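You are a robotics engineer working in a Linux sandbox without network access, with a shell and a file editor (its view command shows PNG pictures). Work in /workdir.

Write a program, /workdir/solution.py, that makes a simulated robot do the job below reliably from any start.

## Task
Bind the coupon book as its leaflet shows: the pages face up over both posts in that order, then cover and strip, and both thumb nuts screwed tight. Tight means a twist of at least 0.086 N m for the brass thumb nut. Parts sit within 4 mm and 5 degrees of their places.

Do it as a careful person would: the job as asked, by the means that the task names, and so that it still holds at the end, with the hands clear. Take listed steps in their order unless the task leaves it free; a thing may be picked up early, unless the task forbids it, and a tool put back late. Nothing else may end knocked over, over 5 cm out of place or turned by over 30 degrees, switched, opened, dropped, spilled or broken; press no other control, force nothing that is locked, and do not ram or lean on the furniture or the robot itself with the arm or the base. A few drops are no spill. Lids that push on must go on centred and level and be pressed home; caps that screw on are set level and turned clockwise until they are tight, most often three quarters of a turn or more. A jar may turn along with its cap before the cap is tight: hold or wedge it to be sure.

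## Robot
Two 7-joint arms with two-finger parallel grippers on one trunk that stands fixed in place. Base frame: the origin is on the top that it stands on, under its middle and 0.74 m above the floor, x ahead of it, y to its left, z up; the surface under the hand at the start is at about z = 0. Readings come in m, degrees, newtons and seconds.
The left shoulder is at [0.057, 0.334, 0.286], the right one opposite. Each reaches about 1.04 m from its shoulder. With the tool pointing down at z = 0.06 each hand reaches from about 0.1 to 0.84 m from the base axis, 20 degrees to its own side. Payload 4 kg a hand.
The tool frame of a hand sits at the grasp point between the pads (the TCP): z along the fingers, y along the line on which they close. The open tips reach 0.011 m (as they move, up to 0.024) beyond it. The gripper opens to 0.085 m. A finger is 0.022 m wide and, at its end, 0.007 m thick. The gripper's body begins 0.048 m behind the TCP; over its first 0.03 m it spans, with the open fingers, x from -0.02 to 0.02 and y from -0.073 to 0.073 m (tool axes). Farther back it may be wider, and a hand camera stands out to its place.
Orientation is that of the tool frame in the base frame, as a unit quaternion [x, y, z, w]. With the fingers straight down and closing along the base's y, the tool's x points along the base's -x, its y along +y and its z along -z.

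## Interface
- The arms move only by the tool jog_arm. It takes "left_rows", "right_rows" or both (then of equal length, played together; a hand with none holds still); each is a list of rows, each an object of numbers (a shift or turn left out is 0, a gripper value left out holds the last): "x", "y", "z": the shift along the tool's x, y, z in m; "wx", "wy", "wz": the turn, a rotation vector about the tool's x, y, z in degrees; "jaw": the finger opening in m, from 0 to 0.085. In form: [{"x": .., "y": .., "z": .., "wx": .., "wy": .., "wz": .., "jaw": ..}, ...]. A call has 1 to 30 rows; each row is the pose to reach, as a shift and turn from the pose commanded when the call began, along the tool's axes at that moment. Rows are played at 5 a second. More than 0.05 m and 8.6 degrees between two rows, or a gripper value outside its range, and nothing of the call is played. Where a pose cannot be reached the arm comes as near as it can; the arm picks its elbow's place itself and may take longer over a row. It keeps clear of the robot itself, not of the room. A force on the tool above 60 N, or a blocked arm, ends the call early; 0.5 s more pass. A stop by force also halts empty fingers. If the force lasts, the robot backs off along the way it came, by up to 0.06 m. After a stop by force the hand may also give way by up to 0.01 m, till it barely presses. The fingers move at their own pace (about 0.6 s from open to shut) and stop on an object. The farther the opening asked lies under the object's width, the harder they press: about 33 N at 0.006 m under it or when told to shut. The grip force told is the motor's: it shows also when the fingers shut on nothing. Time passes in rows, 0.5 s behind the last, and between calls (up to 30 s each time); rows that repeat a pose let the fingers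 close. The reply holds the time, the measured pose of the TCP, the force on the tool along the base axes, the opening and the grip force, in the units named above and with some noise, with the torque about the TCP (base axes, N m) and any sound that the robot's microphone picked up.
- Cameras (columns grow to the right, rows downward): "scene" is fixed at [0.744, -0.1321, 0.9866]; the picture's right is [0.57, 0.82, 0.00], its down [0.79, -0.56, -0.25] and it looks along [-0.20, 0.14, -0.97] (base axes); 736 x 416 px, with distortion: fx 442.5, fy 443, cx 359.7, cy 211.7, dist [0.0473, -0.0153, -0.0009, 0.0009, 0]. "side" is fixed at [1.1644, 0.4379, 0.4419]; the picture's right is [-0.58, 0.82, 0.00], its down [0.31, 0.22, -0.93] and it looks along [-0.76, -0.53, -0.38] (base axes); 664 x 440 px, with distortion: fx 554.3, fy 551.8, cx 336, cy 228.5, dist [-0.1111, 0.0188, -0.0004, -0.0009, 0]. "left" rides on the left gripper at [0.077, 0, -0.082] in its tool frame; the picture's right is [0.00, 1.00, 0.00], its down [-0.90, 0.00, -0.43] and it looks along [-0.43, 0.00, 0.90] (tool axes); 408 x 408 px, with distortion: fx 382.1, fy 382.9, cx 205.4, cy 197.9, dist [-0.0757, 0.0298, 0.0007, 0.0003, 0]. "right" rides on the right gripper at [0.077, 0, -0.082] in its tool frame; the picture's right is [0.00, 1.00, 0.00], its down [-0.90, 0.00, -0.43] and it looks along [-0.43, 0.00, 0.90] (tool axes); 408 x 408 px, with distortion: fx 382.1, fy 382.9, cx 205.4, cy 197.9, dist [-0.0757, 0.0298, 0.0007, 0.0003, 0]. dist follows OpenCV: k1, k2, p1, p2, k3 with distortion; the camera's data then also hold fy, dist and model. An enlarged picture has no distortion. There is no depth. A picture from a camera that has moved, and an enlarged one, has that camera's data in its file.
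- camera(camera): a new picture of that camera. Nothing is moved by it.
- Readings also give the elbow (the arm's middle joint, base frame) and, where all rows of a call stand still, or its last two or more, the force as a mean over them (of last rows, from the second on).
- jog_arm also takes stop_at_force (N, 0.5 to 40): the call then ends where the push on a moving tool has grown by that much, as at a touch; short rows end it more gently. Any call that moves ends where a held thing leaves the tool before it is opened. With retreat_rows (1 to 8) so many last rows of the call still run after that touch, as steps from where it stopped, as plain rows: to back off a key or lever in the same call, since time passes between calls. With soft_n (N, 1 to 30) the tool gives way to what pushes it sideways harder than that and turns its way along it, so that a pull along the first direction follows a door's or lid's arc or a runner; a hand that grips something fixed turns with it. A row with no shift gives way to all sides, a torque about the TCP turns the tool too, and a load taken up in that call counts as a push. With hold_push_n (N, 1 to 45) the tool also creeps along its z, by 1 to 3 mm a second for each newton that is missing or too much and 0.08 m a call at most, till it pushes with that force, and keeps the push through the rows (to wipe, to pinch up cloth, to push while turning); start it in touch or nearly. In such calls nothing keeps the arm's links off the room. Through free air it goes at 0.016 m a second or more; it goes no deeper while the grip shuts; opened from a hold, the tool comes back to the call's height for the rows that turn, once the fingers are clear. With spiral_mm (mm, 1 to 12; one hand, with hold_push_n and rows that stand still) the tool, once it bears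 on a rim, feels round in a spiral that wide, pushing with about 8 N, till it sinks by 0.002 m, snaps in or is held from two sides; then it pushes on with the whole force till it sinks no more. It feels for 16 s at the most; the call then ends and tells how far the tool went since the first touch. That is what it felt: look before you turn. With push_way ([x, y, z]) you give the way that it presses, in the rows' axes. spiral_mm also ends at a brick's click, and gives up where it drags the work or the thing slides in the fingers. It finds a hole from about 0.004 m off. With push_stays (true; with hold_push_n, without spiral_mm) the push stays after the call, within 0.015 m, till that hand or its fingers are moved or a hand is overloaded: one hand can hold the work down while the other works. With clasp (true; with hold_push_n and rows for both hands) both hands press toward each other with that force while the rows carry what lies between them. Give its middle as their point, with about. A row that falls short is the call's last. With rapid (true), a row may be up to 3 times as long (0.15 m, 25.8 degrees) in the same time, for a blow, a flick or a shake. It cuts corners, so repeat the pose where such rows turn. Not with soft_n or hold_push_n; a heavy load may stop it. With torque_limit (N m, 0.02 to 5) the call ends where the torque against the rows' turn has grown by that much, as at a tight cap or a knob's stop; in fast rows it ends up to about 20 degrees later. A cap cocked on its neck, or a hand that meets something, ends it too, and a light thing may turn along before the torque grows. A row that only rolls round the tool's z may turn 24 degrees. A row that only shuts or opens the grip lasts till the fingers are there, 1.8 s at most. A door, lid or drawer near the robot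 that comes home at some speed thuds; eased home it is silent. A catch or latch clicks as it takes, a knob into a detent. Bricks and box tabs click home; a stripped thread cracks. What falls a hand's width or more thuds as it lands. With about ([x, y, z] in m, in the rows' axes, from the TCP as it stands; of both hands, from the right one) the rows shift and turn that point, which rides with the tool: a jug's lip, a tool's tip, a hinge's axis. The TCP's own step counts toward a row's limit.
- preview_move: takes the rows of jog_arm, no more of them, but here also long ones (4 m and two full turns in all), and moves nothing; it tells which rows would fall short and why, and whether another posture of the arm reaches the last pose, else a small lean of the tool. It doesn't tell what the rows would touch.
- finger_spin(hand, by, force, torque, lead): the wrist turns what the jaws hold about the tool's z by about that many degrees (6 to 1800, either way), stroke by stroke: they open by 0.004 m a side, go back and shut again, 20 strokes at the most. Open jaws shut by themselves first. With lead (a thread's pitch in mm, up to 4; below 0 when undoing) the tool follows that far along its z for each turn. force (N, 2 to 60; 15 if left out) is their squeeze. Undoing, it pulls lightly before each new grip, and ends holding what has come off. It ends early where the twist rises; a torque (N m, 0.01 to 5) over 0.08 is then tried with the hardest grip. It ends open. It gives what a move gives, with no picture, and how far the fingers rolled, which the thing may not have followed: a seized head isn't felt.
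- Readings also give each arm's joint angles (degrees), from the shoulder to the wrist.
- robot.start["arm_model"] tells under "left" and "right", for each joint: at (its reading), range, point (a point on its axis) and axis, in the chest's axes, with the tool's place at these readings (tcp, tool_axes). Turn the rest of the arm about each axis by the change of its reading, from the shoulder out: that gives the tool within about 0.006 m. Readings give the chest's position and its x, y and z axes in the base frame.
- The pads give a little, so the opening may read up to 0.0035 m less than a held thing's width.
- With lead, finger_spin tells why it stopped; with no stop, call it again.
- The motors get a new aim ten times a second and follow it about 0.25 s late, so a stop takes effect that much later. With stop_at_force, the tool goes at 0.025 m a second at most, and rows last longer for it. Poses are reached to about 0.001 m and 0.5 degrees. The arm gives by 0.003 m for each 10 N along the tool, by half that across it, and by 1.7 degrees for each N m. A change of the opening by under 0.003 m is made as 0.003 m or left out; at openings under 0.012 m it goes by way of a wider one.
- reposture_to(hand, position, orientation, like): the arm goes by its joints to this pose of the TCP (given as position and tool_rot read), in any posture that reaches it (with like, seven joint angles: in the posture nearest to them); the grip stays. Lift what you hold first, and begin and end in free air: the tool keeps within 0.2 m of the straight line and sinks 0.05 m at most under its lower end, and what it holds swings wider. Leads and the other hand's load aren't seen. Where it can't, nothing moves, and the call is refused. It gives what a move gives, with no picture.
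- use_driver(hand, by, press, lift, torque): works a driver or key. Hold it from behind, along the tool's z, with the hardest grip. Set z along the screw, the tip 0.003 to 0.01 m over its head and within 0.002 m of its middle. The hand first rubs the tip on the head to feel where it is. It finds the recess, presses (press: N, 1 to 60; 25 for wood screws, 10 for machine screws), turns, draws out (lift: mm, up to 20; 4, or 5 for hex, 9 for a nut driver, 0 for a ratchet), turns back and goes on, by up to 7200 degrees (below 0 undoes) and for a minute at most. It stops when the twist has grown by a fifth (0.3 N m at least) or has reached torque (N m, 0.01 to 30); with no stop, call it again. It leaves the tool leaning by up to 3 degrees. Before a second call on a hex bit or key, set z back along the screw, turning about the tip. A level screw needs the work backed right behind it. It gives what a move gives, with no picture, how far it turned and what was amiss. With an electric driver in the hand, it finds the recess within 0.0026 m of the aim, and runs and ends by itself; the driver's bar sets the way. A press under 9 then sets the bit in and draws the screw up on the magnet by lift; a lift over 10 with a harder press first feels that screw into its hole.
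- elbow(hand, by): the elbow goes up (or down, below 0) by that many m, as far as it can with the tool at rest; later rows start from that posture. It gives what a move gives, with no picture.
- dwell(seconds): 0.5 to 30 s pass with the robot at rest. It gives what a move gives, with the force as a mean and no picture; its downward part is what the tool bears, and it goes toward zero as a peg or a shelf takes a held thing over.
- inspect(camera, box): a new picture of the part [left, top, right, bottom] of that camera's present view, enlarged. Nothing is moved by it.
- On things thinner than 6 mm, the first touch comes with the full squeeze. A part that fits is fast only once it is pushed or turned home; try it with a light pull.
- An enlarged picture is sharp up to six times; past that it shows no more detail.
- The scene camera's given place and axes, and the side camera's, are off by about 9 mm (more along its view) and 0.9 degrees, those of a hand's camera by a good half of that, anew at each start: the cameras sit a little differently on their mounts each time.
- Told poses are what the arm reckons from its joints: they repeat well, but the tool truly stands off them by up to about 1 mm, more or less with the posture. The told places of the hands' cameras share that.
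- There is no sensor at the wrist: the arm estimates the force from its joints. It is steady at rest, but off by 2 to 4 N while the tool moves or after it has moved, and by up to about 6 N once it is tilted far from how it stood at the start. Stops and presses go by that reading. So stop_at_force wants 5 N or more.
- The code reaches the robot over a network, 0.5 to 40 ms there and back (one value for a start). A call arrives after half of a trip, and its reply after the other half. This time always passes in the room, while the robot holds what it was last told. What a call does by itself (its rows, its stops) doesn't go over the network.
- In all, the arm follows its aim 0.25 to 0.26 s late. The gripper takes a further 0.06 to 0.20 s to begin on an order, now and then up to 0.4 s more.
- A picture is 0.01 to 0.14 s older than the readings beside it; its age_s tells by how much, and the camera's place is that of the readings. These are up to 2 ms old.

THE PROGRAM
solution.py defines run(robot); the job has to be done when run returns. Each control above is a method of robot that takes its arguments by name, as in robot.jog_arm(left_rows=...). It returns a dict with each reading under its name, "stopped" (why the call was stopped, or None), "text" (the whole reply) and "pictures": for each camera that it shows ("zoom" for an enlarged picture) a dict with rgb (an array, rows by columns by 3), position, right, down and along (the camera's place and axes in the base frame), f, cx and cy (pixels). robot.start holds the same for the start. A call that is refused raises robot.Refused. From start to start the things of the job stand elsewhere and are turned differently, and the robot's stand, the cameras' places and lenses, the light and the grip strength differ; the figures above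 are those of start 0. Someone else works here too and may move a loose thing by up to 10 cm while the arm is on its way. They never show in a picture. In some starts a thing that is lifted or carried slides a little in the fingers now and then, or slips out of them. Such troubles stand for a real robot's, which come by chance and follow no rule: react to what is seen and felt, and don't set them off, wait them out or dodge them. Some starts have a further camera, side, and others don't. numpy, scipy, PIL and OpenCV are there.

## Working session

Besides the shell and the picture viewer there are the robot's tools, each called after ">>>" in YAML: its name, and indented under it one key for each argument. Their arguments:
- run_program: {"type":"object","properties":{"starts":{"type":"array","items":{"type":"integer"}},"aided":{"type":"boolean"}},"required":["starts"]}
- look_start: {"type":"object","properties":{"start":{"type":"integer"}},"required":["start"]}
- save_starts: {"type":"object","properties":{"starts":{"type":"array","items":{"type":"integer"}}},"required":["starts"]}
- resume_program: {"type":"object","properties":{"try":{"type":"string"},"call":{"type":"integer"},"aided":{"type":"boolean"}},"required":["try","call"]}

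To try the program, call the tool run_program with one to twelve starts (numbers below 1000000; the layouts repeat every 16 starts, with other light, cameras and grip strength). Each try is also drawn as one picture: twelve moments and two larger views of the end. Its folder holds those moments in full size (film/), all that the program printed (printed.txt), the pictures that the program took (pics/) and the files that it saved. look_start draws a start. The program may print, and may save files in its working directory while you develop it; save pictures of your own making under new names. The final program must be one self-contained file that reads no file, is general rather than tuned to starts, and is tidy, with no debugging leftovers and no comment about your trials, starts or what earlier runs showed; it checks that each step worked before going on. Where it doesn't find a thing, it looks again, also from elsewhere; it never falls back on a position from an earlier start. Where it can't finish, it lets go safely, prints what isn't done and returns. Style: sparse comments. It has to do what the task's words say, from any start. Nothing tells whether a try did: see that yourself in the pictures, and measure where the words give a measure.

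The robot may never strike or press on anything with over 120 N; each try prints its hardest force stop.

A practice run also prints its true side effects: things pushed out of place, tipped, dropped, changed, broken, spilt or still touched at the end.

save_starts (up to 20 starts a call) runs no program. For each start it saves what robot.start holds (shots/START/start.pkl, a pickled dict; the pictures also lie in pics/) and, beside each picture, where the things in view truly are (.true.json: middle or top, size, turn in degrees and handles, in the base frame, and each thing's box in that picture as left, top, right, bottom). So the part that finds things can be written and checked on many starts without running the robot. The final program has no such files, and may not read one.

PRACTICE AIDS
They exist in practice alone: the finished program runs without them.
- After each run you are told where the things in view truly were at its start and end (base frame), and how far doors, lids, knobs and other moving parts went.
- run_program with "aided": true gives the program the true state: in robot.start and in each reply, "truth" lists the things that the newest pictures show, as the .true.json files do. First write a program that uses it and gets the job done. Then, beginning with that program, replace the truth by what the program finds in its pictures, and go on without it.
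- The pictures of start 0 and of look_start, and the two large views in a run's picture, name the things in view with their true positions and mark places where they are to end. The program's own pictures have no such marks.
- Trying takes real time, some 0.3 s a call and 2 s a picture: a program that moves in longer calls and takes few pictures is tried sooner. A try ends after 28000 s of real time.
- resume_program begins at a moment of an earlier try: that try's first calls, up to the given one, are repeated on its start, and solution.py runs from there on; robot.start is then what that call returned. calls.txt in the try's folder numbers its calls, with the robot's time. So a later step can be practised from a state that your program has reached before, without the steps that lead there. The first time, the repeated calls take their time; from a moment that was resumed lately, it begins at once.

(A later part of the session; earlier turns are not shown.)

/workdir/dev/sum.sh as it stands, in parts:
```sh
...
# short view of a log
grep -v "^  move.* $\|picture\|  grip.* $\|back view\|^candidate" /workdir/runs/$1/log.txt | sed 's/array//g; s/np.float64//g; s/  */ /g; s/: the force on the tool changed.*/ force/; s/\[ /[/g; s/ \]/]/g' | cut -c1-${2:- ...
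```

>>> run_program:
  starts: [1612,1629,1646,1663,1671,1690,1700,1720,1739,1745,1763,1785]

```text
start 1612: the program ran to its end; ended at 1220 s after 572 calls; force stops 0; side effects: none; picture: runs/030_start1612/film.png
truly, at the start (base frame, m): purple coupon page middle [0.389, 0.025, 0.019], turned 88.0 degrees; blue coupon page middle [0.555, -0.32, 0.019], turned 93.0 degrees; teal coupon page middle [0.556, 0.12, 0.019], turned 92.0 degrees; green coupon page middle [0.388, -0.225, 0.019], turned 87.0 degrees; yellow coupon page middle [0.556, 0.025, 0.019], turned 87.0 degrees; orange coupon page middle [0.388, -0.32, 0.019], turned 92.0 degrees; red coupon page middle [0.389, 0.12, 0.019], turned 93.0 degrees; cream heart cover middle [0.552, -0.225, 0.02], turned 92.0 degrees; walnut binding strip middle [0.617, -0.042, 0.013], turned -8.0 degrees; brass thumb nut middle [0.621, -0.392, 0.015], turned -2.0 degrees; brass thumb nut middle [0.543, -0.158, 0.015], turned -108.0 degrees; coupon book back middle [0.44, -0.1, 0.027], turned 90.0 degrees; coupon book board middle [0.47, -0.1, 0.009], turned 90.0 degrees; coupon book leaflet middle [0.176, -0.064, 0.133], turned 90.0 degrees
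truly, at the end (base frame, m): purple coupon page middle [0.444, -0.1, 0.013], turned 90.0 degrees; blue coupon page middle [0.444, -0.101, 0.015], turned 90.0 degrees; teal coupon page middle [0.444, -0.1, 0.017], turned 90.0 degrees; green coupon page middle [0.444, -0.101, 0.019], turned 90.0 degrees; yellow coupon page middle [0.444, -0.101, 0.021], turned 90.0 degrees; orange coupon page middle [0.444, -0.1, 0.023], turned 90.0 degrees; red coupon page middle [0.444, -0.101, 0.025], turned 90.0 degrees; cream heart cover middle [0.44, -0.101, 0.027], turned 89.0 degrees; walnut binding strip middle [0.38, -0.101, 0.033], turned -90.0 degrees; brass thumb nut middle [0.38, -0.119, 0.043], turned -38.0 degrees; brass thumb nut middle [0.38, -0.081, 0.043], turned 152.0 degrees

start 1629: the program ran to its end; ended at 1077 s after 480 calls; force stops 0; side effects: none; picture: runs/030_start1629/film.png
truly, at the start (base frame, m): purple coupon page middle [0.504, 0.167, 0.019], turned 43.0 degrees; blue coupon page middle [0.379, -0.195, 0.019], turned 48.0 degrees; teal coupon page middle [0.69, 0.116, 0.019], turned 47.0 degrees; green coupon page middle [0.328, -0.01, 0.019], turned 42.0 degrees; yellow coupon page middle [0.622, 0.049, 0.019], turned 42.0 degrees; orange coupon page middle [0.261, -0.077, 0.019], turned 47.0 degrees; red coupon page middle [0.572, 0.235, 0.019], turned 48.0 degrees; cream heart cover middle [0.443, -0.125, 0.02], turned 47.0 degrees; walnut binding strip middle [0.515, -0.065, 0.013], turned -123.0 degrees; brass thumb nut middle [0.294, -0.231, 0.015], turned 116.0 degrees; brass thumb nut middle [0.578, -0.081, 0.015], turned 41.0 degrees; coupon book leaflet middle [0.275, 0.237, 0.133], turned 40.0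 degrees; coupon book board middle [0.474, 0.021, 0.009], turned 45.0 degrees; coupon book back middle [0.453, 0.042, 0.027], turned 45.0 degrees
truly, at the end (base frame, m): purple coupon page middle [0.455, 0.04, 0.013], turned 44.0 degrees; blue coupon page middle [0.455, 0.04, 0.015], turned 44.0 degrees; teal coupon page middle [0.455, 0.04, 0.017], turned 44.0 degrees; green coupon page middle [0.455, 0.04, 0.019], turned 45.0 degrees; yellow coupon page middle [0.455, 0.04, 0.021], turned 45.0 degrees; orange coupon page middle [0.455, 0.04, 0.023], turned 44.0 degrees; red coupon page middle [0.455, 0.04, 0.025], turned 45.0 degrees; cream heart cover middle [0.452, 0.042, 0.027], turned 44.0 degrees; walnut binding strip middle [0.411, 0.085, 0.033], turned -136.0 degrees; brass thumb nut middle [0.397, 0.072, 0.043], turned 7.0 degrees; brass thumb nut middle [0.424, 0.099, 0.043], turned -79.0 degrees; coupon book leaflet middle [0.275, 0.237, 0.133], turned 40.0 degrees

start 1646: the program ran to its end; ended at 1321 s after 638 calls; force stops 0; side effects: none; picture: runs/030_start1646/film.png
truly, at the start (base frame, m): purple coupon page middle [0.504, 0.167, 0.019], turned 43.0 degrees; blue coupon page middle [0.379, -0.195, 0.019], turned 48.0 degrees; teal coupon page middle [0.69, 0.116, 0.019], turned 47.0 degrees; green coupon page middle [0.328, -0.01, 0.019], turned 42.0 degrees; yellow coupon page middle [0.622, 0.049, 0.019], turned 42.0 degrees; orange coupon page middle [0.261, -0.077, 0.019], turned 47.0 degrees; red coupon page middle [0.572, 0.235, 0.019], turned 48.0 degrees; cream heart cover middle [0.443, -0.125, 0.02], turned 47.0 degrees; walnut binding strip middle [0.503, -0.081, 0.013], turned -140.0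 degrees; brass thumb nut middle [0.634, -0.054, 0.015], turned -11.0 degrees; brass thumb nut middle [0.576, -0.078, 0.015], turned 130.0 degrees; coupon book leaflet middle [0.256, 0.222, 0.133], turned 48.0 degrees; coupon book back middle [0.453, 0.042, 0.027], turned 45.0 degrees; coupon book board middle [0.474, 0.021, 0.009], turned 45.0 degrees
truly, at the end (base frame, m): purple coupon page middle [0.454, 0.036, 0.013], turned 45.0 degrees; blue coupon page middle [0.454, 0.036, 0.015], turned 45.0 degrees; teal coupon page middle [0.454, 0.036, 0.017], turned 45.0 degrees; green coupon page middle [0.454, 0.037, 0.019], turned 45.0 degrees; yellow coupon page middle [0.454, 0.037, 0.021], turned 45.0 degrees; orange coupon page middle [0.454, 0.036, 0.023], turned 45.0 degrees; red coupon page middle [0.454, 0.036, 0.025], turned 45.0 degrees; cream heart cover middle [0.451, 0.039, 0.027], turned 44.0 degrees; walnut binding strip middle [0.409, 0.082, 0.033], turned 44.0 degrees; brass thumb nut middle [0.396, 0.068, 0.043], turned -121.0 degrees; brass thumb nut middle [0.423, 0.095, 0.043], turned 96.0 degrees; coupon book leaflet middle [0.256, 0.222, 0.133], turned 48.0 degrees; old order card middle [-0.025, 0.548, 0.161], turned 48.0 degrees

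start 1663: the program ran to its end; ended at 1255 s after 595 calls; force stops 0; side effects: none; picture: runs/030_start1663/film.png
truly, at the start (base frame, m): purple coupon page middle [0.389, 0.225, 0.019], turned 88.0 degrees; blue coupon page middle [0.555, -0.12, 0.019], turned 93.0 degrees; teal coupon page middle [0.556, 0.32, 0.019], turned 92.0 degrees; green coupon page middle [0.388, -0.025, 0.019], turned 87.0 degrees; yellow coupon page middle [0.556, 0.225, 0.019], turned 87.0 degrees; orange coupon page middle [0.388, -0.12, 0.019], turned 92.0 degrees; red coupon page middle [0.389, 0.32, 0.019], turned 93.0 degrees; cream heart cover middle [0.552, -0.025, 0.02], turned 92.0 degrees; walnut binding strip middle [0.657, 0.073, 0.008], turned -85.0 degrees; brass thumb nut middle [0.656, -0.011, 0.007], turned 86.0 degrees; brass thumb nut middle [0.57, 0.168, 0.015], turned -98.0 degrees
truly, at the end (base frame, m): purple coupon page middle [0.444, 0.1, 0.013], turned 90.0 degrees; blue coupon page middle [0.444, 0.1, 0.015], turned 90.0 degrees; teal coupon page middle [0.444, 0.1, 0.017], turned 90.0 degrees; green coupon page middle [0.443, 0.1, 0.019], turned 90.0 degrees; yellow coupon page middle [0.443, 0.1, 0.021], turned 90.0 degrees; orange coupon page middle [0.443, 0.1, 0.023], turned 90.0 degrees; red coupon page middle [0.443, 0.1, 0.025], turned 90.0 degrees; cream heart cover middle [0.44, 0.1, 0.027], turned 90.0 degrees; walnut binding strip middle [0.38, 0.1, 0.033], turned -90.0 degrees; brass thumb nut middle [0.38, 0.081, 0.043], turned -147.0 degrees; brass thumb nut middle [0.38, 0.119, 0.043], turned -86.0 degrees

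start 1671: the program ran to its end; ended at 1328 s after 633 calls; force stops 0; side effects: none; picture: runs/030_start1671/film.png
truly, at the start (base frame, m): purple coupon page middle [0.328, 0.01, 0.019], turned 133.0 degrees; blue coupon page middle [0.69, -0.116, 0.019], turned 138.0 degrees; teal coupon page middle [0.379, 0.195, 0.019], turned 137.0 degrees; green coupon page middle [0.505, -0.167, 0.019], turned 132.0 degrees; yellow coupon page middle [0.446, 0.128, 0.019], turned 132.0 degrees; orange coupon page middle [0.572, -0.234, 0.019], turned 137.0 degrees; red coupon page middle [0.26, 0.077, 0.019], turned 138.0 degrees; cream heart cover middle [0.62, -0.051, 0.02], turned 137.0 degrees; walnut binding strip middle [0.527, 0.085, 0.013], turned 83.0 degrees; brass thumb nut middle [0.762, -0.119, 0.015], turned -37.0 degrees; brass thumb nut middle [0.573, -0.019, 0.015], turned 95.0 degrees; coupon book back middle [0.453, -0.042, 0.027], turned 135.0 degrees; coupon book board middle [0.474, -0.021, 0.009], turned 135.0 degrees; coupon book leaflet middle [0.26, -0.226, 0.133], turned 133.0 degrees
truly, at the end (base frame, m): purple coupon page middle [0.455, -0.04, 0.013], turned 136.0 degrees; blue coupon page middle [0.454, -0.04, 0.015], turned 136.0 degrees; teal coupon page middle [0.455, -0.041, 0.017], turned 135.0 degrees; green coupon page middle [0.454, -0.04, 0.019], turned 135.0 degrees; yellow coupon page middle [0.454, -0.04, 0.021], turned 135.0 degrees; orange coupon page middle [0.455, -0.041, 0.023], turned 135.0 degrees; red coupon page middle [0.454, -0.04, 0.025], turned 136.0 degrees; cream heart cover middle [0.452, -0.043, 0.027], turned 135.0 degrees; walnut binding strip middle [0.41, -0.086,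 0.033], turned 135.0 degrees; brass thumb nut middle [0.424, -0.099, 0.043], turned 129.0 degrees; brass thumb nut middle [0.397, -0.072, 0.043], turned -87.0 degrees; coupon book leaflet middle [0.26, -0.226, 0.133], turned 133.0 degrees

start 1690: the program ran to its end; ended at 1176 s after 521 calls; force stops 0; side effects: none; picture: runs/030_start1690/film.png
truly, at the start (base frame, m): purple coupon page middle [0.504, 0.167, 0.019], turned 43.0 degrees; blue coupon page middle [0.379, -0.195, 0.019], turned 48.0 degrees; teal coupon page middle [0.69, 0.116, 0.019], turned 47.0 degrees; green coupon page middle [0.328, -0.01, 0.019], turned 42.0 degrees; yellow coupon page middle [0.622, 0.049, 0.019], turned 42.0 degrees; orange coupon page middle [0.261, -0.077, 0.019], turned 47.0 degrees; red coupon page middle [0.572, 0.235, 0.019], turned 48.0 degrees; cream heart cover middle [0.443, -0.125, 0.02], turned 47.0 degrees; walnut binding strip middle [0.549, -0.141, 0.013], turned 153.0 degrees; brass thumb nut middle [0.602, -0.035, 0.015], turned -38.0 degrees; brass thumb nut middle [0.606, -0.102, 0.007], turned 42.0 degrees; coupon book leaflet middle [0.222, 0.252, 0.133], turned 45.0 degrees; coupon book back middle [0.453, 0.042, 0.027], turned 45.0 degrees; coupon book board middle [0.474, 0.021, 0.009], turned 45.0 degrees
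truly, at the end (base frame, m): purple coupon page middle [0.456, 0.039, 0.013], turned 45.0 degrees; blue coupon page middle [0.456, 0.04, 0.015], turned 46.0 degrees; teal coupon page middle [0.456, 0.039, 0.017], turned 45.0 degrees; green coupon page middle [0.456, 0.039, 0.019], turned 45.0 degrees; yellow coupon page middle [0.456, 0.04, 0.021], turned 46.0 degrees; orange coupon page middle [0.456, 0.04, 0.023], turned 46.0 degrees; red coupon page middle [0.456, 0.039, 0.025], turned 45.0 degrees; cream heart cover middle [0.453, 0.042, 0.027], turned 45.0 degrees; walnut binding strip middle [0.41, 0.084, 0.033], turned 45.0 degrees; brass thumb nut middle [0.423, 0.098, 0.043], turned -85.0 degrees; brass thumb nut middle [0.397, 0.071, 0.043], turned -75.0 degrees; coupon book leaflet middle [0.222, 0.252, 0.133], turned 45.0 degrees; old order card middle [-0.025, 0.548, 0.161], turned 48.0 degrees

start 1700: the program ran to its end; ended at 1388 s after 650 calls; force stops 0; side effects: none; picture: runs/030_start1700/film.png
truly, at the start (base frame, m): purple coupon page middle [0.328, 0.009, 0.019], turned 133.0 degrees; blue coupon page middle [0.69, -0.116, 0.019], turned 138.0 degrees; teal coupon page middle [0.379, 0.195, 0.019], turned 137.0 degrees; green coupon page middle [0.505, -0.167, 0.019], turned 132.0 degrees; yellow coupon page middle [0.446, 0.127, 0.019], turned 132.0 degrees; orange coupon page middle [0.572, -0.234, 0.019], turned 137.0 degrees; red coupon page middle [0.26, 0.077, 0.019], turned 138.0 degrees; cream heart cover middle [0.62, -0.052, 0.02], turned 137.0 degrees; walnut binding strip middle [0.566, 0.033, 0.013], turned 59.0 degrees; brass thumb nut middle [0.553, 0.099, 0.015], turned -169.0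 degrees; brass thumb nut middle [0.695, 0.011, 0.006], turned 146.0 degrees; coupon book leaflet middle [0.241, -0.183, 0.133], turned 135.0 degrees; coupon book back middle [0.453, -0.042, 0.027], turned 135.0 degrees; coupon book board middle [0.474, -0.021, 0.009], turned 135.0 degrees
truly, at the end (base frame, m): purple coupon page middle [0.454, -0.04, 0.013], turned 136.0 degrees; blue coupon page middle [0.455, -0.04, 0.015], turned 136.0 degrees; teal coupon page middle [0.455, -0.04, 0.017], turned 135.0 degrees; green coupon page middle [0.454, -0.041, 0.019], turned 136.0 degrees; yellow coupon page middle [0.454, -0.041, 0.021], turned 136.0 degrees; orange coupon page middle [0.454, -0.04, 0.023], turned 136.0 degrees; red coupon page middle [0.454, -0.04, 0.025], turned 136.0 degrees; cream heart cover middle [0.452, -0.043, 0.027], turned 136.0 degrees; walnut binding strip middle [0.409, -0.085, 0.033], turned -44.0 degrees; brass thumb nut middle [0.396, -0.072, 0.043], turned 159.0 degrees; brass thumb nut middle [0.423, -0.099, 0.043], turned 82.0 degrees; coupon book leaflet middle [0.241, -0.183, 0.133], turned 135.0 degrees

start 1720: the program ran to its end; ended at 1166 s after 563 calls; force stops 0; side effects: none; picture: runs/030_start1720/film.png
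truly, at the start (base frame, m): purple coupon page middle [0.388, 0.225, 0.019], turned 88.0 degrees; blue coupon page middle [0.555, -0.12, 0.019], turned 93.0 degrees; teal coupon page middle [0.555, 0.32, 0.019], turned 92.0 degrees; green coupon page middle [0.388, -0.025, 0.019], turned 87.0 degrees; yellow coupon page middle [0.555, 0.225, 0.019], turned 87.0 degrees; orange coupon page middle [0.388, -0.12, 0.019], turned 92.0 degrees; red coupon page middle [0.388, 0.32, 0.019], turned 93.0 degrees; cream heart cover middle [0.552, -0.025, 0.02], turned 92.0 degrees; walnut binding strip middle [0.59, 0.046, 0.013], turned -41.0 degrees; brass thumb nut middle [0.529, 0.052, 0.015], turned 95.0 degrees; brass thumb nut middle [0.653, 0.213, 0.006], turned 167.0 degrees; coupon book back middle [0.44, 0.1, 0.027], turned 90.0 degrees; coupon book board middle [0.47, 0.1, 0.009], turned 90.0 degrees; coupon book leaflet middle [0.17, 0.034, 0.133], turned 89.0 degrees
truly, at the end (base frame, m): purple coupon page middle [0.444, 0.1, 0.013], turned 91.0 degrees; blue coupon page middle [0.444, 0.101, 0.015], turned 91.0 degrees; teal coupon page middle [0.444, 0.101, 0.017], turned 91.0 degrees; green coupon page middle [0.444, 0.1, 0.019], turned 91.0 degrees; yellow coupon page middle [0.444, 0.1, 0.021], turned 91.0 degrees; orange coupon page middle [0.444, 0.1, 0.023], turned 91.0 degrees; red coupon page middle [0.444, 0.1, 0.025], turned 91.0 degrees; cream heart cover middle [0.44, 0.1, 0.027], turned 91.0 degrees; walnut binding strip middle [0.38, 0.099, 0.033], turned -90.0 degrees; brass thumb nut middle [0.38, 0.119, 0.043], turned 166.0 degrees; brass thumb nut middle [0.38, 0.081, 0.043], turned 145.0 degrees

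start 1739: the program ran to its end; ended at 1242 s after 574 calls; force stops 0; side effects: none; picture: runs/030_start1739/film.png
truly, at the start (base frame, m): purple coupon page middle [0.292, 0.045, 0.019], turned 133.0 degrees; blue coupon page middle [0.654, -0.081, 0.019], turned 138.0 degrees; teal coupon page middle [0.343, 0.23, 0.019], turned 137.0 degrees; green coupon page middle [0.469, -0.132, 0.019], turned 132.0 degrees; yellow coupon page middle [0.411, 0.163, 0.019], turned 132.0 degrees; orange coupon page middle [0.536, -0.199, 0.019], turned 137.0 degrees; red coupon page middle [0.225, 0.112, 0.019], turned 138.0 degrees; cream heart cover middle [0.585, -0.016, 0.02], turned 137.0 degrees; walnut binding strip middle [0.549, 0.117, 0.013], turned -10.0 degrees; brass thumb nut middle [0.526, 0.037, 0.015], turned -109.0 degrees; brass thumb nut middle [0.495, 0.052, 0.015], turned -96.0 degrees; coupon book back middle [0.417, -0.007, 0.027], turned 135.0 degrees; coupon book leaflet middle [0.23, -0.192, 0.133], turned 139.0 degrees; coupon book board middle [0.438, 0.014, 0.009], turned 135.0 degrees
truly, at the end (base frame, m): purple coupon page middle [0.421, -0.005, 0.013], turned 135.0 degrees; blue coupon page middle [0.419, -0.003, 0.015], turned 136.0 degrees; teal coupon page middle [0.42, -0.005, 0.017], turned 135.0 degrees; green coupon page middle [0.42, -0.005, 0.019], turned 135.0 degrees; yellow coupon page middle [0.42, -0.005, 0.021], turned 135.0 degrees; orange coupon page middle [0.42, -0.005, 0.023], turned 135.0 degrees; red coupon page middle [0.419, -0.005, 0.025], turned 135.0 degrees; cream heart cover middle [0.418, -0.007, 0.027], turned 135.0 degrees; walnut binding strip middle [0.375, -0.05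, 0.033], turned 135.0 degrees; brass thumb nut middle [0.389, -0.063, 0.043], turned -43.0 degrees; brass thumb nut middle [0.362, -0.036, 0.043], turned 77.0 degrees; coupon book leaflet middle [0.23, -0.192, 0.133], turned 139.0 degrees

start 1745: the program ran to its end; ended at 1417 s after 664 calls; force stops 0; side effects: none; picture: runs/030_start1745/film.png
truly, at the start (base frame, m): purple coupon page middle [0.504, 0.167, 0.019], turned 43.0 degrees; blue coupon page middle [0.379, -0.195, 0.019], turned 48.0 degrees; teal coupon page middle [0.69, 0.116, 0.019], turned 47.0 degrees; green coupon page middle [0.328, -0.01, 0.019], turned 42.0 degrees; yellow coupon page middle [0.622, 0.049, 0.019], turned 42.0 degrees; orange coupon page middle [0.261, -0.077, 0.019], turned 47.0 degrees; red coupon page middle [0.572, 0.235, 0.019], turned 48.0 degrees; cream heart cover middle [0.443, -0.125, 0.02], turned 47.0 degrees; walnut binding strip middle [0.512, -0.059, 0.013], turned -113.0 degrees; brass thumb nut middle [0.583, -0.002, 0.015], turned 11.0 degrees; brass thumb nut middle [0.576, -0.088, 0.015], turned 144.0 degrees; coupon book leaflet middle [0.233, 0.245, 0.133], turned 45.0 degrees; coupon book back middle [0.453, 0.042, 0.027], turned 45.0 degrees; coupon book board middle [0.474, 0.021, 0.009], turned 45.0 degrees
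truly, at the end (base frame, m): purple coupon page middle [0.456, 0.039, 0.013], turned 46.0 degrees; blue coupon page middle [0.456, 0.039, 0.015], turned 45.0 degrees; teal coupon page middle [0.456, 0.039, 0.017], turned 45.0 degrees; green coupon page middle [0.456, 0.039, 0.019], turned 45.0 degrees; yellow coupon page middle [0.456, 0.039, 0.021], turned 45.0 degrees; orange coupon page middle [0.456, 0.039, 0.023], turned 45.0 degrees; red coupon page middle [0.456, 0.039, 0.025], turned 46.0 degrees; cream heart cover middle [0.453, 0.042, 0.027], turned 45.0 degrees; walnut binding strip middle [0.41, 0.084, 0.033], turned -135.0 degrees; brass thumb nut middle [0.424, 0.098, 0.043], turned 71.0 degrees; brass thumb nut middle [0.397, 0.071, 0.043], turned 41.0 degrees; coupon book leaflet middle [0.233, 0.245, 0.133], turned 45.0 degrees; old order card middle [-0.025, 0.548, 0.161], turned 48.0 degrees

start 1763: the program ran to its end; ended at 1187 s after 562 calls; force stops 0; side effects: none; picture: runs/030_start1763/film.png
truly, at the start (base frame, m): purple coupon page middle [0.389, 0.225, 0.019], turned 88.0 degrees; blue coupon page middle [0.555, -0.12, 0.019], turned 93.0 degrees; teal coupon page middle [0.556, 0.32, 0.019], turned 92.0 degrees; green coupon page middle [0.388, -0.025, 0.019], turned 87.0 degrees; yellow coupon page middle [0.556, 0.225, 0.019], turned 87.0 degrees; orange coupon page middle [0.388, -0.12, 0.019], turned 92.0 degrees; red coupon page middle [0.389, 0.32, 0.019], turned 93.0 degrees; cream heart cover middle [0.552, -0.025, 0.02], turned 92.0 degrees; walnut binding strip middle [0.583, 0.083, 0.013], turned 164.0 degrees; brass thumb nut middle [0.623, 0.035, 0.015], turned 10.0 degrees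; brass thumb nut middle [0.557, 0.165, 0.015], turned 35.0 degrees; coupon book leaflet middle [0.174, 0.023, 0.133], turned 96.0 degrees; coupon book back middle [0.44, 0.1, 0.027], turned 90.0 degrees; coupon book board middle [0.47, 0.1, 0.009], turned 90.0 degrees
truly, at the end (base frame, m): purple coupon page middle [0.444, 0.1, 0.013], turned 90.0 degrees; blue coupon page middle [0.444, 0.1, 0.015], turned 90.0 degrees; teal coupon page middle [0.444, 0.101, 0.017], turned 90.0 degrees; green coupon page middle [0.444, 0.101, 0.019], turned 90.0 degrees; yellow coupon page middle [0.444, 0.101, 0.021], turned 90.0 degrees; orange coupon page middle [0.444, 0.101, 0.023], turned 90.0 degrees; red coupon page middle [0.444, 0.099, 0.025], turned 89.0 degrees; cream heart cover middle [0.44, 0.1, 0.027], turned 89.0 degrees; walnut binding strip middle [0.38, 0.101, 0.033], turned -91.0 degrees; brass thumb nut middle [0.38, 0.081, 0.043], turned -143.0 degrees; brass thumb nut middle [0.38, 0.119, 0.043], turned 54.0 degrees

start 1785: the program ran to its end; ended at 1384 s after 699 calls; force stops 0; side effects: none; picture: runs/030_start1785/film.png
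truly, at the start (base frame, m): purple coupon page middle [0.389, 0.225, 0.019], turned 88.0 degrees; blue coupon page middle [0.555, -0.12, 0.019], turned 93.0 degrees; teal coupon page middle [0.556, 0.32, 0.019], turned 92.0 degrees; green coupon page middle [0.388, -0.025, 0.019], turned 87.0 degrees; yellow coupon page middle [0.556, 0.225, 0.019], turned 87.0 degrees; orange coupon page middle [0.388, -0.12, 0.019], turned 92.0 degrees; red coupon page middle [0.389, 0.32, 0.019], turned 93.0 degrees; cream heart cover middle [0.552, -0.025, 0.02], turned 92.0 degrees; walnut binding strip middle [0.56, 0.159, 0.013], turned -25.0 degrees; brass thumb nut middle [0.573, 0.108, 0.015], turned 1.0 degrees; brass thumb nut middle [0.532, 0.054, 0.015], turned -99.0 degrees; coupon book leaflet middle [0.156, 0.03, 0.133], turned 90.0 degrees; coupon book back middle [0.44, 0.1, 0.027], turned 90.0 degrees; coupon book board middle [0.47, 0.1, 0.009], turned 90.0 degrees
truly, at the end (base frame, m): purple coupon page middle [0.444, 0.1, 0.013], turned 90.0 degrees; blue coupon page middle [0.444, 0.099, 0.015], turned 90.0 degrees; teal coupon page middle [0.444, 0.1, 0.017], turned 90.0 degrees; green coupon page middle [0.444, 0.1, 0.019], turned 90.0 degrees; yellow coupon page middle [0.444, 0.099, 0.021], turned 90.0 degrees; orange coupon page middle [0.444, 0.1, 0.023], turned 90.0 degrees; red coupon page middle [0.444, 0.1, 0.025], turned 90.0 degrees; cream heart cover middle [0.44, 0.1, 0.027], turned 90.0 degrees; walnut binding strip middle [0.38, 0.1, 0.033], turned 89.0 degrees; brass thumb nut middle [0.381, 0.081, 0.043], turned 140.0 degrees; brass thumb nut middle [0.38, 0.119, 0.043], turned -77.0 degrees
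```

```bash
cd /workdir; for d in runs/030_start*; do echo "== $d: $(cat $d/printed.txt | head -3)"; grep -h "WATCH\|INJECT\|^headroom\|^search\|^book\|touched early" $d/log.txt | sed 's/array//; s/np.float64//' | cut -c1-110; done; python3 dev/t_guard.py 030 | cut -c1-150 | head -80
```

```text
== runs/030_start1612: 
INJECT drop orange page [0.63 8.64]
book None
INJECT drop strip [-0.05 10.86]
book (([-0.2,  0.4]), (-0.45575578478222906))
INJECT drop nut [-19.85  34.21]
book (([-0.28, -0.58]), (-1.1295464667921689))
book (([-0.32, -0.4 ]), (-1.2111044635518795))
book (([-0.25, -0.99]), (-1.3964273221250443))
== runs/030_start1629: 
INJECT drop blue page [-20.72 -17.83]
book None
INJECT drop nut [-6.6  30.36]
book (([-0.57,  0.2 ]), (0.3264434879246355))
book (([-0.78,  0.7 ]), (0.43221715049884823))
book (([-0.62,  0.41]), (0.39810675694589))
== runs/030_start1646: 
book (([-0.82, -3.33]), (-0.025141909851231933))
INJECT drop teal page [-17.16  31.97]
book None
touched early 2.218
touched early 2.459
INJECT drop cover [-3.81 -5.16]
book (([-13.76,  19.98]), (0.987026505933608))
book (([ 13.6, -20.7]), (-0.9631348965070191))
INJECT drop strip [-7.82  4.93]
book (([-1.38,  0.19]), (0.04796862434847328))
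INJECT drop nut [ -5.03 -15.47]
book (([-0.01,  0.5 ]), (0.4646187833911566))
book (([0.2 , 0.25]), (0.5451922186927958))
book (([0.26, 0.24]), (0.4591325460816539))
== runs/030_start1663: 
INJECT drop blue page [  2.52 -33.32]
book (([ 0.11, -0.48]), (0.051346444023487314))
touched early 1.234
INJECT drop cover [ 7.55 25.32]
book (([0.12, 0.22]), (-0.024458262403769294))
headroom 19.258 [409.8 400.1 457.9]
INJECT drop strip [-14.06  13.65]
book (([-0.08, -0.33]), (0.30725597381199443))
headroom 1000.0 [ 337.1  -643.9   275.17]
INJECT drop nut [-30.93 -34.37]
book (([0.02, 0.47]), (0.2972311403805948))
book (([-0.16,  0.26]), (0.1494321264585508))
book (([-0.15,  0.09]), (-0.13665075169641827))
== runs/030_start1671: 
INJECT drop blue page [-8.56  1.07]
book None
INJECT drop cover [-15.82   6.77]
book None
INJECT drop strip [-23.78  21.93]
book (([-1.13,  0.76]), (0.40409066981368874))
INJECT drop nut [  7.15 -25.45]
book (([-0.49,  0.73]), (0.07510483288827484))
book (([-0.85,  1.04]), (0.09165967049953454))
book (([-0.6 ,  0.75]), (0.07853999432430109))
headroom 9.587 [139.8   29.8  433.72]
headroom 6.26 [ 440.9 -336.   425.4]
== runs/030_start1690: 
INJECT drop teal page [-4.37 -6.55]
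book None
INJECT drop nut [5.6  8.75]
book (([0.22, 1.48]), (0.7909045982855946))
book (([0.58, 1.74]), (0.8315210559669423))
book (([0.56, 1.23]), (0.6826796237635637))
headroom 19.614 [341.9  -72.1  406.17]
== runs/030_start1700: 
INJECT drop teal page [-26.69  32.17]
book (([ 1.04, -0.31]), (-0.3543346652332387))
touched early 10.729
touched early 12.552
touched early 12.258
INJECT drop nut [-1.51  4.97]
book (([-0.4 ,  0.39]), (0.17821671254897847))
book (([-0.39,  0.58]), (0.2432949595580103))
book (([ 0.08, -0.1 ]), (0.05978899786159213))
headroom 1000.0 [ 308.1  -669.1   253.17]
headroom 1000.0 [ 310.8  -665.1   274.09]
headroom 988.013 [433.   456.9  391.93]
== runs/030_start1720: 
INJECT drop yellow page [ -0.7  -18.48]
book None
INJECT drop cover [-15.12 -18.46]
book None
INJECT drop strip [-23.32  33.28]
book (([0.52, 0.74]), (0.358634259980479))
INJECT drop nut [-23.52  22.26]
book (([-0.83,  1.1 ]), (0.36411725936287387))
book (([-0.18,  1.17]), (0.42966056492622345))
book (([-0.67,  1.34]), (0.2339668649154127))
== runs/030_start1739: 
INJECT drop yellow page [-4.41  7.59]
book None
INJECT drop cover [ 2.16 -1.48]
book None
INJECT drop nut [-28.95 -11.47]
book (([-0.98, -0.5 ]), (-0.10098442425757645))
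book (([-1.22, -0.11]), (-0.11770576593488978))
book (([-0.68, -0.4 ]), (-0.21980490789997956))
headroom 137.908 [361.    98.9  412.05]
== runs/030_start1745: 
INJECT drop orange page [ 1.67 13.34]
book None
INJECT drop strip [-16.13  34.96]
book (([-1.29,  0.42]), (-0.20637747481437962))
INJECT drop nut [-12.59 -14.75]
book (([-0.58,  0.22]), (-0.5313617241012449))
book (([-0.47,  0.22]), (-0.5958610280319059))
book (([-0.78, -0.1 ]), (-0.6897177540735834))
headroom 9.047 [126.1  -33.1  432.37]
== runs/030_start1763: 
book (([0.27, 0.18]), (-0.1374123954226644))
INJECT drop teal page [-0.77  5.51]
book None
INJECT drop cover [-4.87  3.48]
book None
INJECT drop nut [-11.5   14.08]
book (([-0.46, -0.04]), (0.27870575062716224))
book (([-0.04, -0.04]), (0.3575938856139155))
book (([-0.2 , -0.37]), (0.14603204868863545))
headroom -47.963 [434.   521.1  263.49]
headroom 14.475 [429.   368.9  429.49]
== runs/030_start1785: 
book (([ 0.02, -0.26]), (-0.017478816114625338))
INJECT drop yellow page [-21.1  -20.63]
book None
INJECT drop nut [-1.94 10.02]
book (([0.09, 0.43]), (0.11753384184255271))
book (([-0.13, -0.3 ]), (0.2406555413373044))
book (([-0.08, -0.23]), (-0.06753804258840516))
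touched early 16.629
touched early 16.335
030_start1646 lay [403.14 -91.49  40.82] 136.691 -7.562 23.84
      left 403.14 -91.49  85.   gap 125 head 48 elbow [373.15 192.43 531.25] [  25.   55.  -51.   82. -135.  -64.  -40.]
      left 403.14 -91.49 100.82 gap 100 head 26 elbow [386.36 142.84 474.74] [  31.   64.  -51.   58. -143.  -90.  -29.]
      left 403.14 -91.49  52.82 gap 89 head 15 elbow [396.85 136.44 447.98] [  31.   68.  -50.   60. -141.  -85.  -29.]
      left 403.14 -91.49  34.82 gap 86 head 12 elbow [399.21 134.92 441.11] [  31.   69.  -49.   60. -140.  -83.  -30.]
      left 403.14 -91.49  35.22 gap 86 head 12 elbow [399.21 134.92 441.11] [  31.   69.  -49.   60. -140.  -83.  -30.]
      left 403.14 -91.49  85.   gap 125 head 48 elbow [373.15 192.43 531.25] [  25.   55.  -51.   82. -135.  -64.  -40.]
      left 473.87  21.1  130.   gap 146 head 60 elbow [377.1  293.54 560.32] [   8.   50.  -55.   86. -137.  -66.  -25.]
030_start1663 lay [443.89 400.2   32.44] 120.332 69.378 27.985
      left 443.89 400.2   85.   gap 131 head 511 elbow [249.66 597.65 549.58] [ -53.   52.  -69.  114. -122.  -59.   14.]
      left 443.89 400.2  125.54 gap 129 head 39 elbow [411.6  399.48 506.44] [ -10.   59.  -45.   90. -125. -103.    6.]
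      headroom 19.258 [409.8 400.1 457.9]
      left 443.89 400.2   44.44 gap 127 head 35 elbow [439.77 397.38 454.21] [  -9.   67.  -42.   90. -121.  -97.    2.]
      left 443.89 400.2   26.44 gap 127 head 36 elbow [443.78 391.08 447.37] [  -8.   68.  -41.   90. -121.  -96.    1.]
      left 443.  400.   30.7 gap 127 head 36 elbow [443.78 391.08 447.37] [  -8.   68.  -41.   90. -121.  -96.    1.]
      left 443.89 400.2   85.   gap 131 head 511 elbow [248.8  586.76 560.76] [ -52.   50.  -66.  114. -124.  -57.   17.]
      left 462.98 410.44 120.   gap 132 head 81 elbow [235.69 530.47 611.53] [ -47.   40.  -55.  108. -139.  -54.  -27.]
030_start1663 lay [ 448.64 -221.78   34.5 ] 120.332 -75.657 1000.0
      right  511.32 -158.41   85.   gap 167 head 613 elbow [ 360.4  -379.81  576.38] [  -8.   47.  -49.  100. -131.  -52.  -52.]
      right  448.64 -221.78   85.   gap 169 head 546 elbow [ 301.12 -370.36  628.38] [  -8.   36.  -34.  112. -150.  -42. -104.]
      right  448.64 -221.78  135.83 gap 171 head 1000 elbow [ 337.76 -643.42  328.86] [ -47.   85.  -80.   85. -159.  -80.  -84.]
      headroom 1000.0 [ 337.1  -643.9   275.17]
      right  448.64 -221.78   46.5  gap 171 head 1000 elbow [ 345.13 -639.59  277.37] [ -46.   92.  -74.   83. -154.  -76.  -78.]
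      right  448.64 -221.78   28.5  gap 171 head 1000 elbow [ 344.98 -639.44  270.03] [ -46.   93.  -74.   83. -153.  -76.  -78.]
      right  449.  -221.3   35.2 gap 171 head 1000 elbow [ 344.98 -639.44  270.03] [ -46.   93.  -74.   83. -153.  -76.  -78.]
      right  448.64 -221.78   85.   gap 171 head 552 elbow [ 338.6  -451.75  576.91] [ -22.   47.  -60.  111. -129.  -54. -123.]
030_start1671 lay [219.53 177.73  32.74] -0.192 107.429 21.131
      right 264.89 112.88  85.   gap 108 head 34 elbow [ 383.99 -161.28  495.05] [  29.   61.  -70.   94. -119.  -70.   -0.]
      right 219.53 177.73  85.   gap 85 head 13 elbow [374.21 -97.65 442.43] [  38.   69.  -78.   85. -112.  -80.   60.]
      right 219.53 177.73 133.25 gap 112 head 31 elbow [143.66  30.05 487.12] [  78.   62.  -42.   91.  -95. -101.   29.]
      headroom 9.587 [139.8   29.8  433.72]
      right 219.53 177.73  44.74 gap 88 head 7 elbow [135.53  59.4  426.59] [ 80.  71. -39.  89. -91. -98.  22.]
      right 219.53 177.73  26.74 gap 82 head 1 elbow [129.39  65.31 412.58] [ 81.  73. -38.  88. -90. -97.  21.]
      right 219.53 177.73  27.14 gap 82 head 1 elbow [129.39  65.31 412.58] [ 81.  73. -38.  88. -90. -97.  21.]
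      right 219.53 177.73  85.   gap 98 head 26 elbow [353.85 -95.84 475.66] [  40.   64.  -70.   85. -119.  -74.   64.]
030_start1671 lay [531.32  32.39  38.38] -75.192 67.124 41.21
      right 531.32  32.39  85.   gap 107 head 23 elbow [ 432.56 -259.71  468.74] [  12.   65.  -62.   70. -124.  -75.   34.]
      right 531.32  32.39 108.38 gap 115 head 21 elbow [ 442.02 -339.51  462.43] [   0.   66.  -70.   75. -128.  -67.   39.]
      headroom 6.26 [ 440.9 -336.   425.4]
      right 531.32  32.39  50.38 gap 101 head 10 elbow [ 453.55 -332.33  435.24] [   1.   70.  -67.   78. -125.  -61.   38.]
      right 531.32  32.39  32.38 gap 98 head 7 elbow [ 456.11 -332.19  428.31] [   1.   71.  -66.   78. -124.  -60.   38.]
      right 530.3  31.4  38.8 gap 98 head 7 elbow [ 456.11 -332.19  428.31] [   1.   71.  -66.   78. -124.  -60.   38.]
      right 531.32  32.39  85.   gap 107 head 23 elbow [ 432.56 -259.71  468.74] [  12.   65.  -62.   69. -125.  -75.   34.]
      right  360. -470.  380. gap 185 head 352 elbow [  61.5  -369.57  704.87] [ -76.    6.  -56.   90. -175.  -87.   -0.]
030_start1690 lay [515.77 -57.71  32.38] -60.164 88.778 19.614
      right 515.77 -57.71  85.   gap 447 head 755 elbow [ 441.33 -353.11  462.45] [  -2.   66.  -72.   85. -116.  -76.   44.]
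      right 515.77 -57.71 133.72 gap 187 head 124 elbow [344.43 -73.38 459.9 ] [  43.   66.  -31.   70. -109. -106.   31.]
      headroom 19.614 [341.9  -72.1  406.17]
      right 515.77 -57.71  44.38 gap 142 head 24 elbow [344.74 -43.76 404.32] [  46.   74.  -25.   69. -110.  -98.   27.]
      right 515.77 -57.71  26.38 gap 139 head 18 elbow [344.76 -43.82 404.42] [  46.   74.  -26.   69. -110.  -97.   27.]
      right 516.6 -57.1  34.5 gap 144 head 29 elbow [344.74 -43.76 404.32] [  46.   74.  -25.   68. -110.  -98.   27.]
      right 515.77 -57.71  85.   gap 447 head 746 elbow [ 405.68 -313.77  525.28] [   4.   56.  -53.   85. -132.  -64.   52.]
      right 540.87 -88.48 120.   gap 447 head 869 elbow [ 345.12 -275.61  590.46] [  12.   44.  -27.   82. -157.  -59.  -91.]
030_start1700 lay [ 665.45 -276.72   32.38] 74.768 -110.61 19.933
      right  665.45 -276.72   85.   gap 167 head 72 elbow [ 398.81 -383.72  529.55] [  -8.   55.  -27.   66. -155.  -64. -125.]
      right  665.45 -276.72  133.72 gap 200 head 1000 elbow [ 310.1  -667.95  306.91] [ -52.   88.  -83.   77. -153.  -53. -104.]
      headroom 1000.0 [ 308.1  -669.1   253.17]
      right  665.45 -276.72   44.38 gap 200 head 1000 elbow [ 309.73 -666.76  248.14] [ -52.   96.  -79.   74. -150.  -50.  -98.]
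      right  665.45 -276.72   26.38 gap 200 head 1000 elbow [ 309.29 -666.19  240.83] [ -52.   97.  -79.   74. -150.  -50.  -97.]
      right  666.6 -278.2   32.4 gap 200 head 1000 elbow [ 309.29 -666.19  240.83] [ -52.   97.  -79.   74. -150.  -50.  -97.]
      right  665.45 -276.72   85.   gap 163 head 51 elbow [ 414.63 -432.93  487.71] [ -15.   62.  -50.   65. -135.  -72. -137.]
      right  687.12 -244.7   120.   gap 136 head 25 elbow [ 439.27 -434.53  435.46] [ -14.   70.  -71.   55. -118.  -87.    8.]
030_start1700 lay [ 665.49 -276.57   33.02] 74.768 -110.624 25.39
      right  665.49 -276.57   85.   gap 165 head 54 elbow [ 411.29 -431.86  494.  ] [ -15.   61.  -48.   65. -136.  -71. -136.]
      right  665.49 -276.57  132.86 gap 200 head 1000 elbow [ 309.33 -666.42  328.83] [ -52.   85.  -80.   77. -154.  -52. -105.]
      headroom 1000.0 [ 310.8  -665.1   274.09]
      right  665.49 -276.57   45.02 gap 200 head 1000 elbow [ 316.62 -663.3   270.08] [ -51.   93.  -77.   76. -151.  -48.  -99.]
      right  665.49 -276.57   27.02 gap 200 head 1000 elbow [ 316.49 -662.96  262.71] [ -51.   94.  -76.   76. -151.  -48.  -98.]
      right  665.3 -276.4   33.7 gap 200 head 1000 elbow [ 316.49 -662.96  262.71] [ -51.   94.  -76.   76. -151.  -48.  -98.]
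      right  665.49 -276.57   85.   gap 165 head 54 elbow [ 411.34 -431.79  493.93] [ -15.   61.  -47.   65. -137.  -71. -135.]
      right  687.12 -244.7   120.   gap 139 head 29 elbow [ 436.68 -433.88  442.31] [ -14.   69.  -71.   55. -118.  -87.    8.]
030_start1700 lay [557.93  64.79  38.18] 74.768 76.977 804.902
      left 557.93  64.79  85.   gap 383 head 821 elbow [435.72 338.89 475.39] [   0.   64.  -64.   77. -123.  -74.   39.]
      left 557.93  64.79 114.84 gap 383 head 1000 elbow [433.08 454.9  435.57] [ -17.   70.  -78.   80. -131.  -66.   51.]
      headroom 988.013 [433.   456.9  391.93]
      left 557.93  64.79  50.18 gap 383 head 998 elbow [444.29 457.87 400.61] [ -17.   75.  -74.   82. -127.  -60.   51.]
      left 557.93  64.79  32.18 gap 383 head 990 elbow [446.18 458.34 393.5 ] [ -17.   76.  -73.   82. -126.  -59.   51.]
      left 557.7  63.1  39.3 gap 383 head 990 elbow [446.18 458.34 393.5 ] [ -17.   76.  -73.   82. -126.  -59.   51.]
      left 557.93  64.79  85.   gap 383 head 821 elbow [435.72 338.89 475.39] [  -0.   64.  -64.   77. -123.  -74.   40.]
      left 575.3   81.02 120.   gap 383 head 924 elbow [377.89 291.8  558.96] [   8.   50.  -34.   74. -151.  -65.  -90.]
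```

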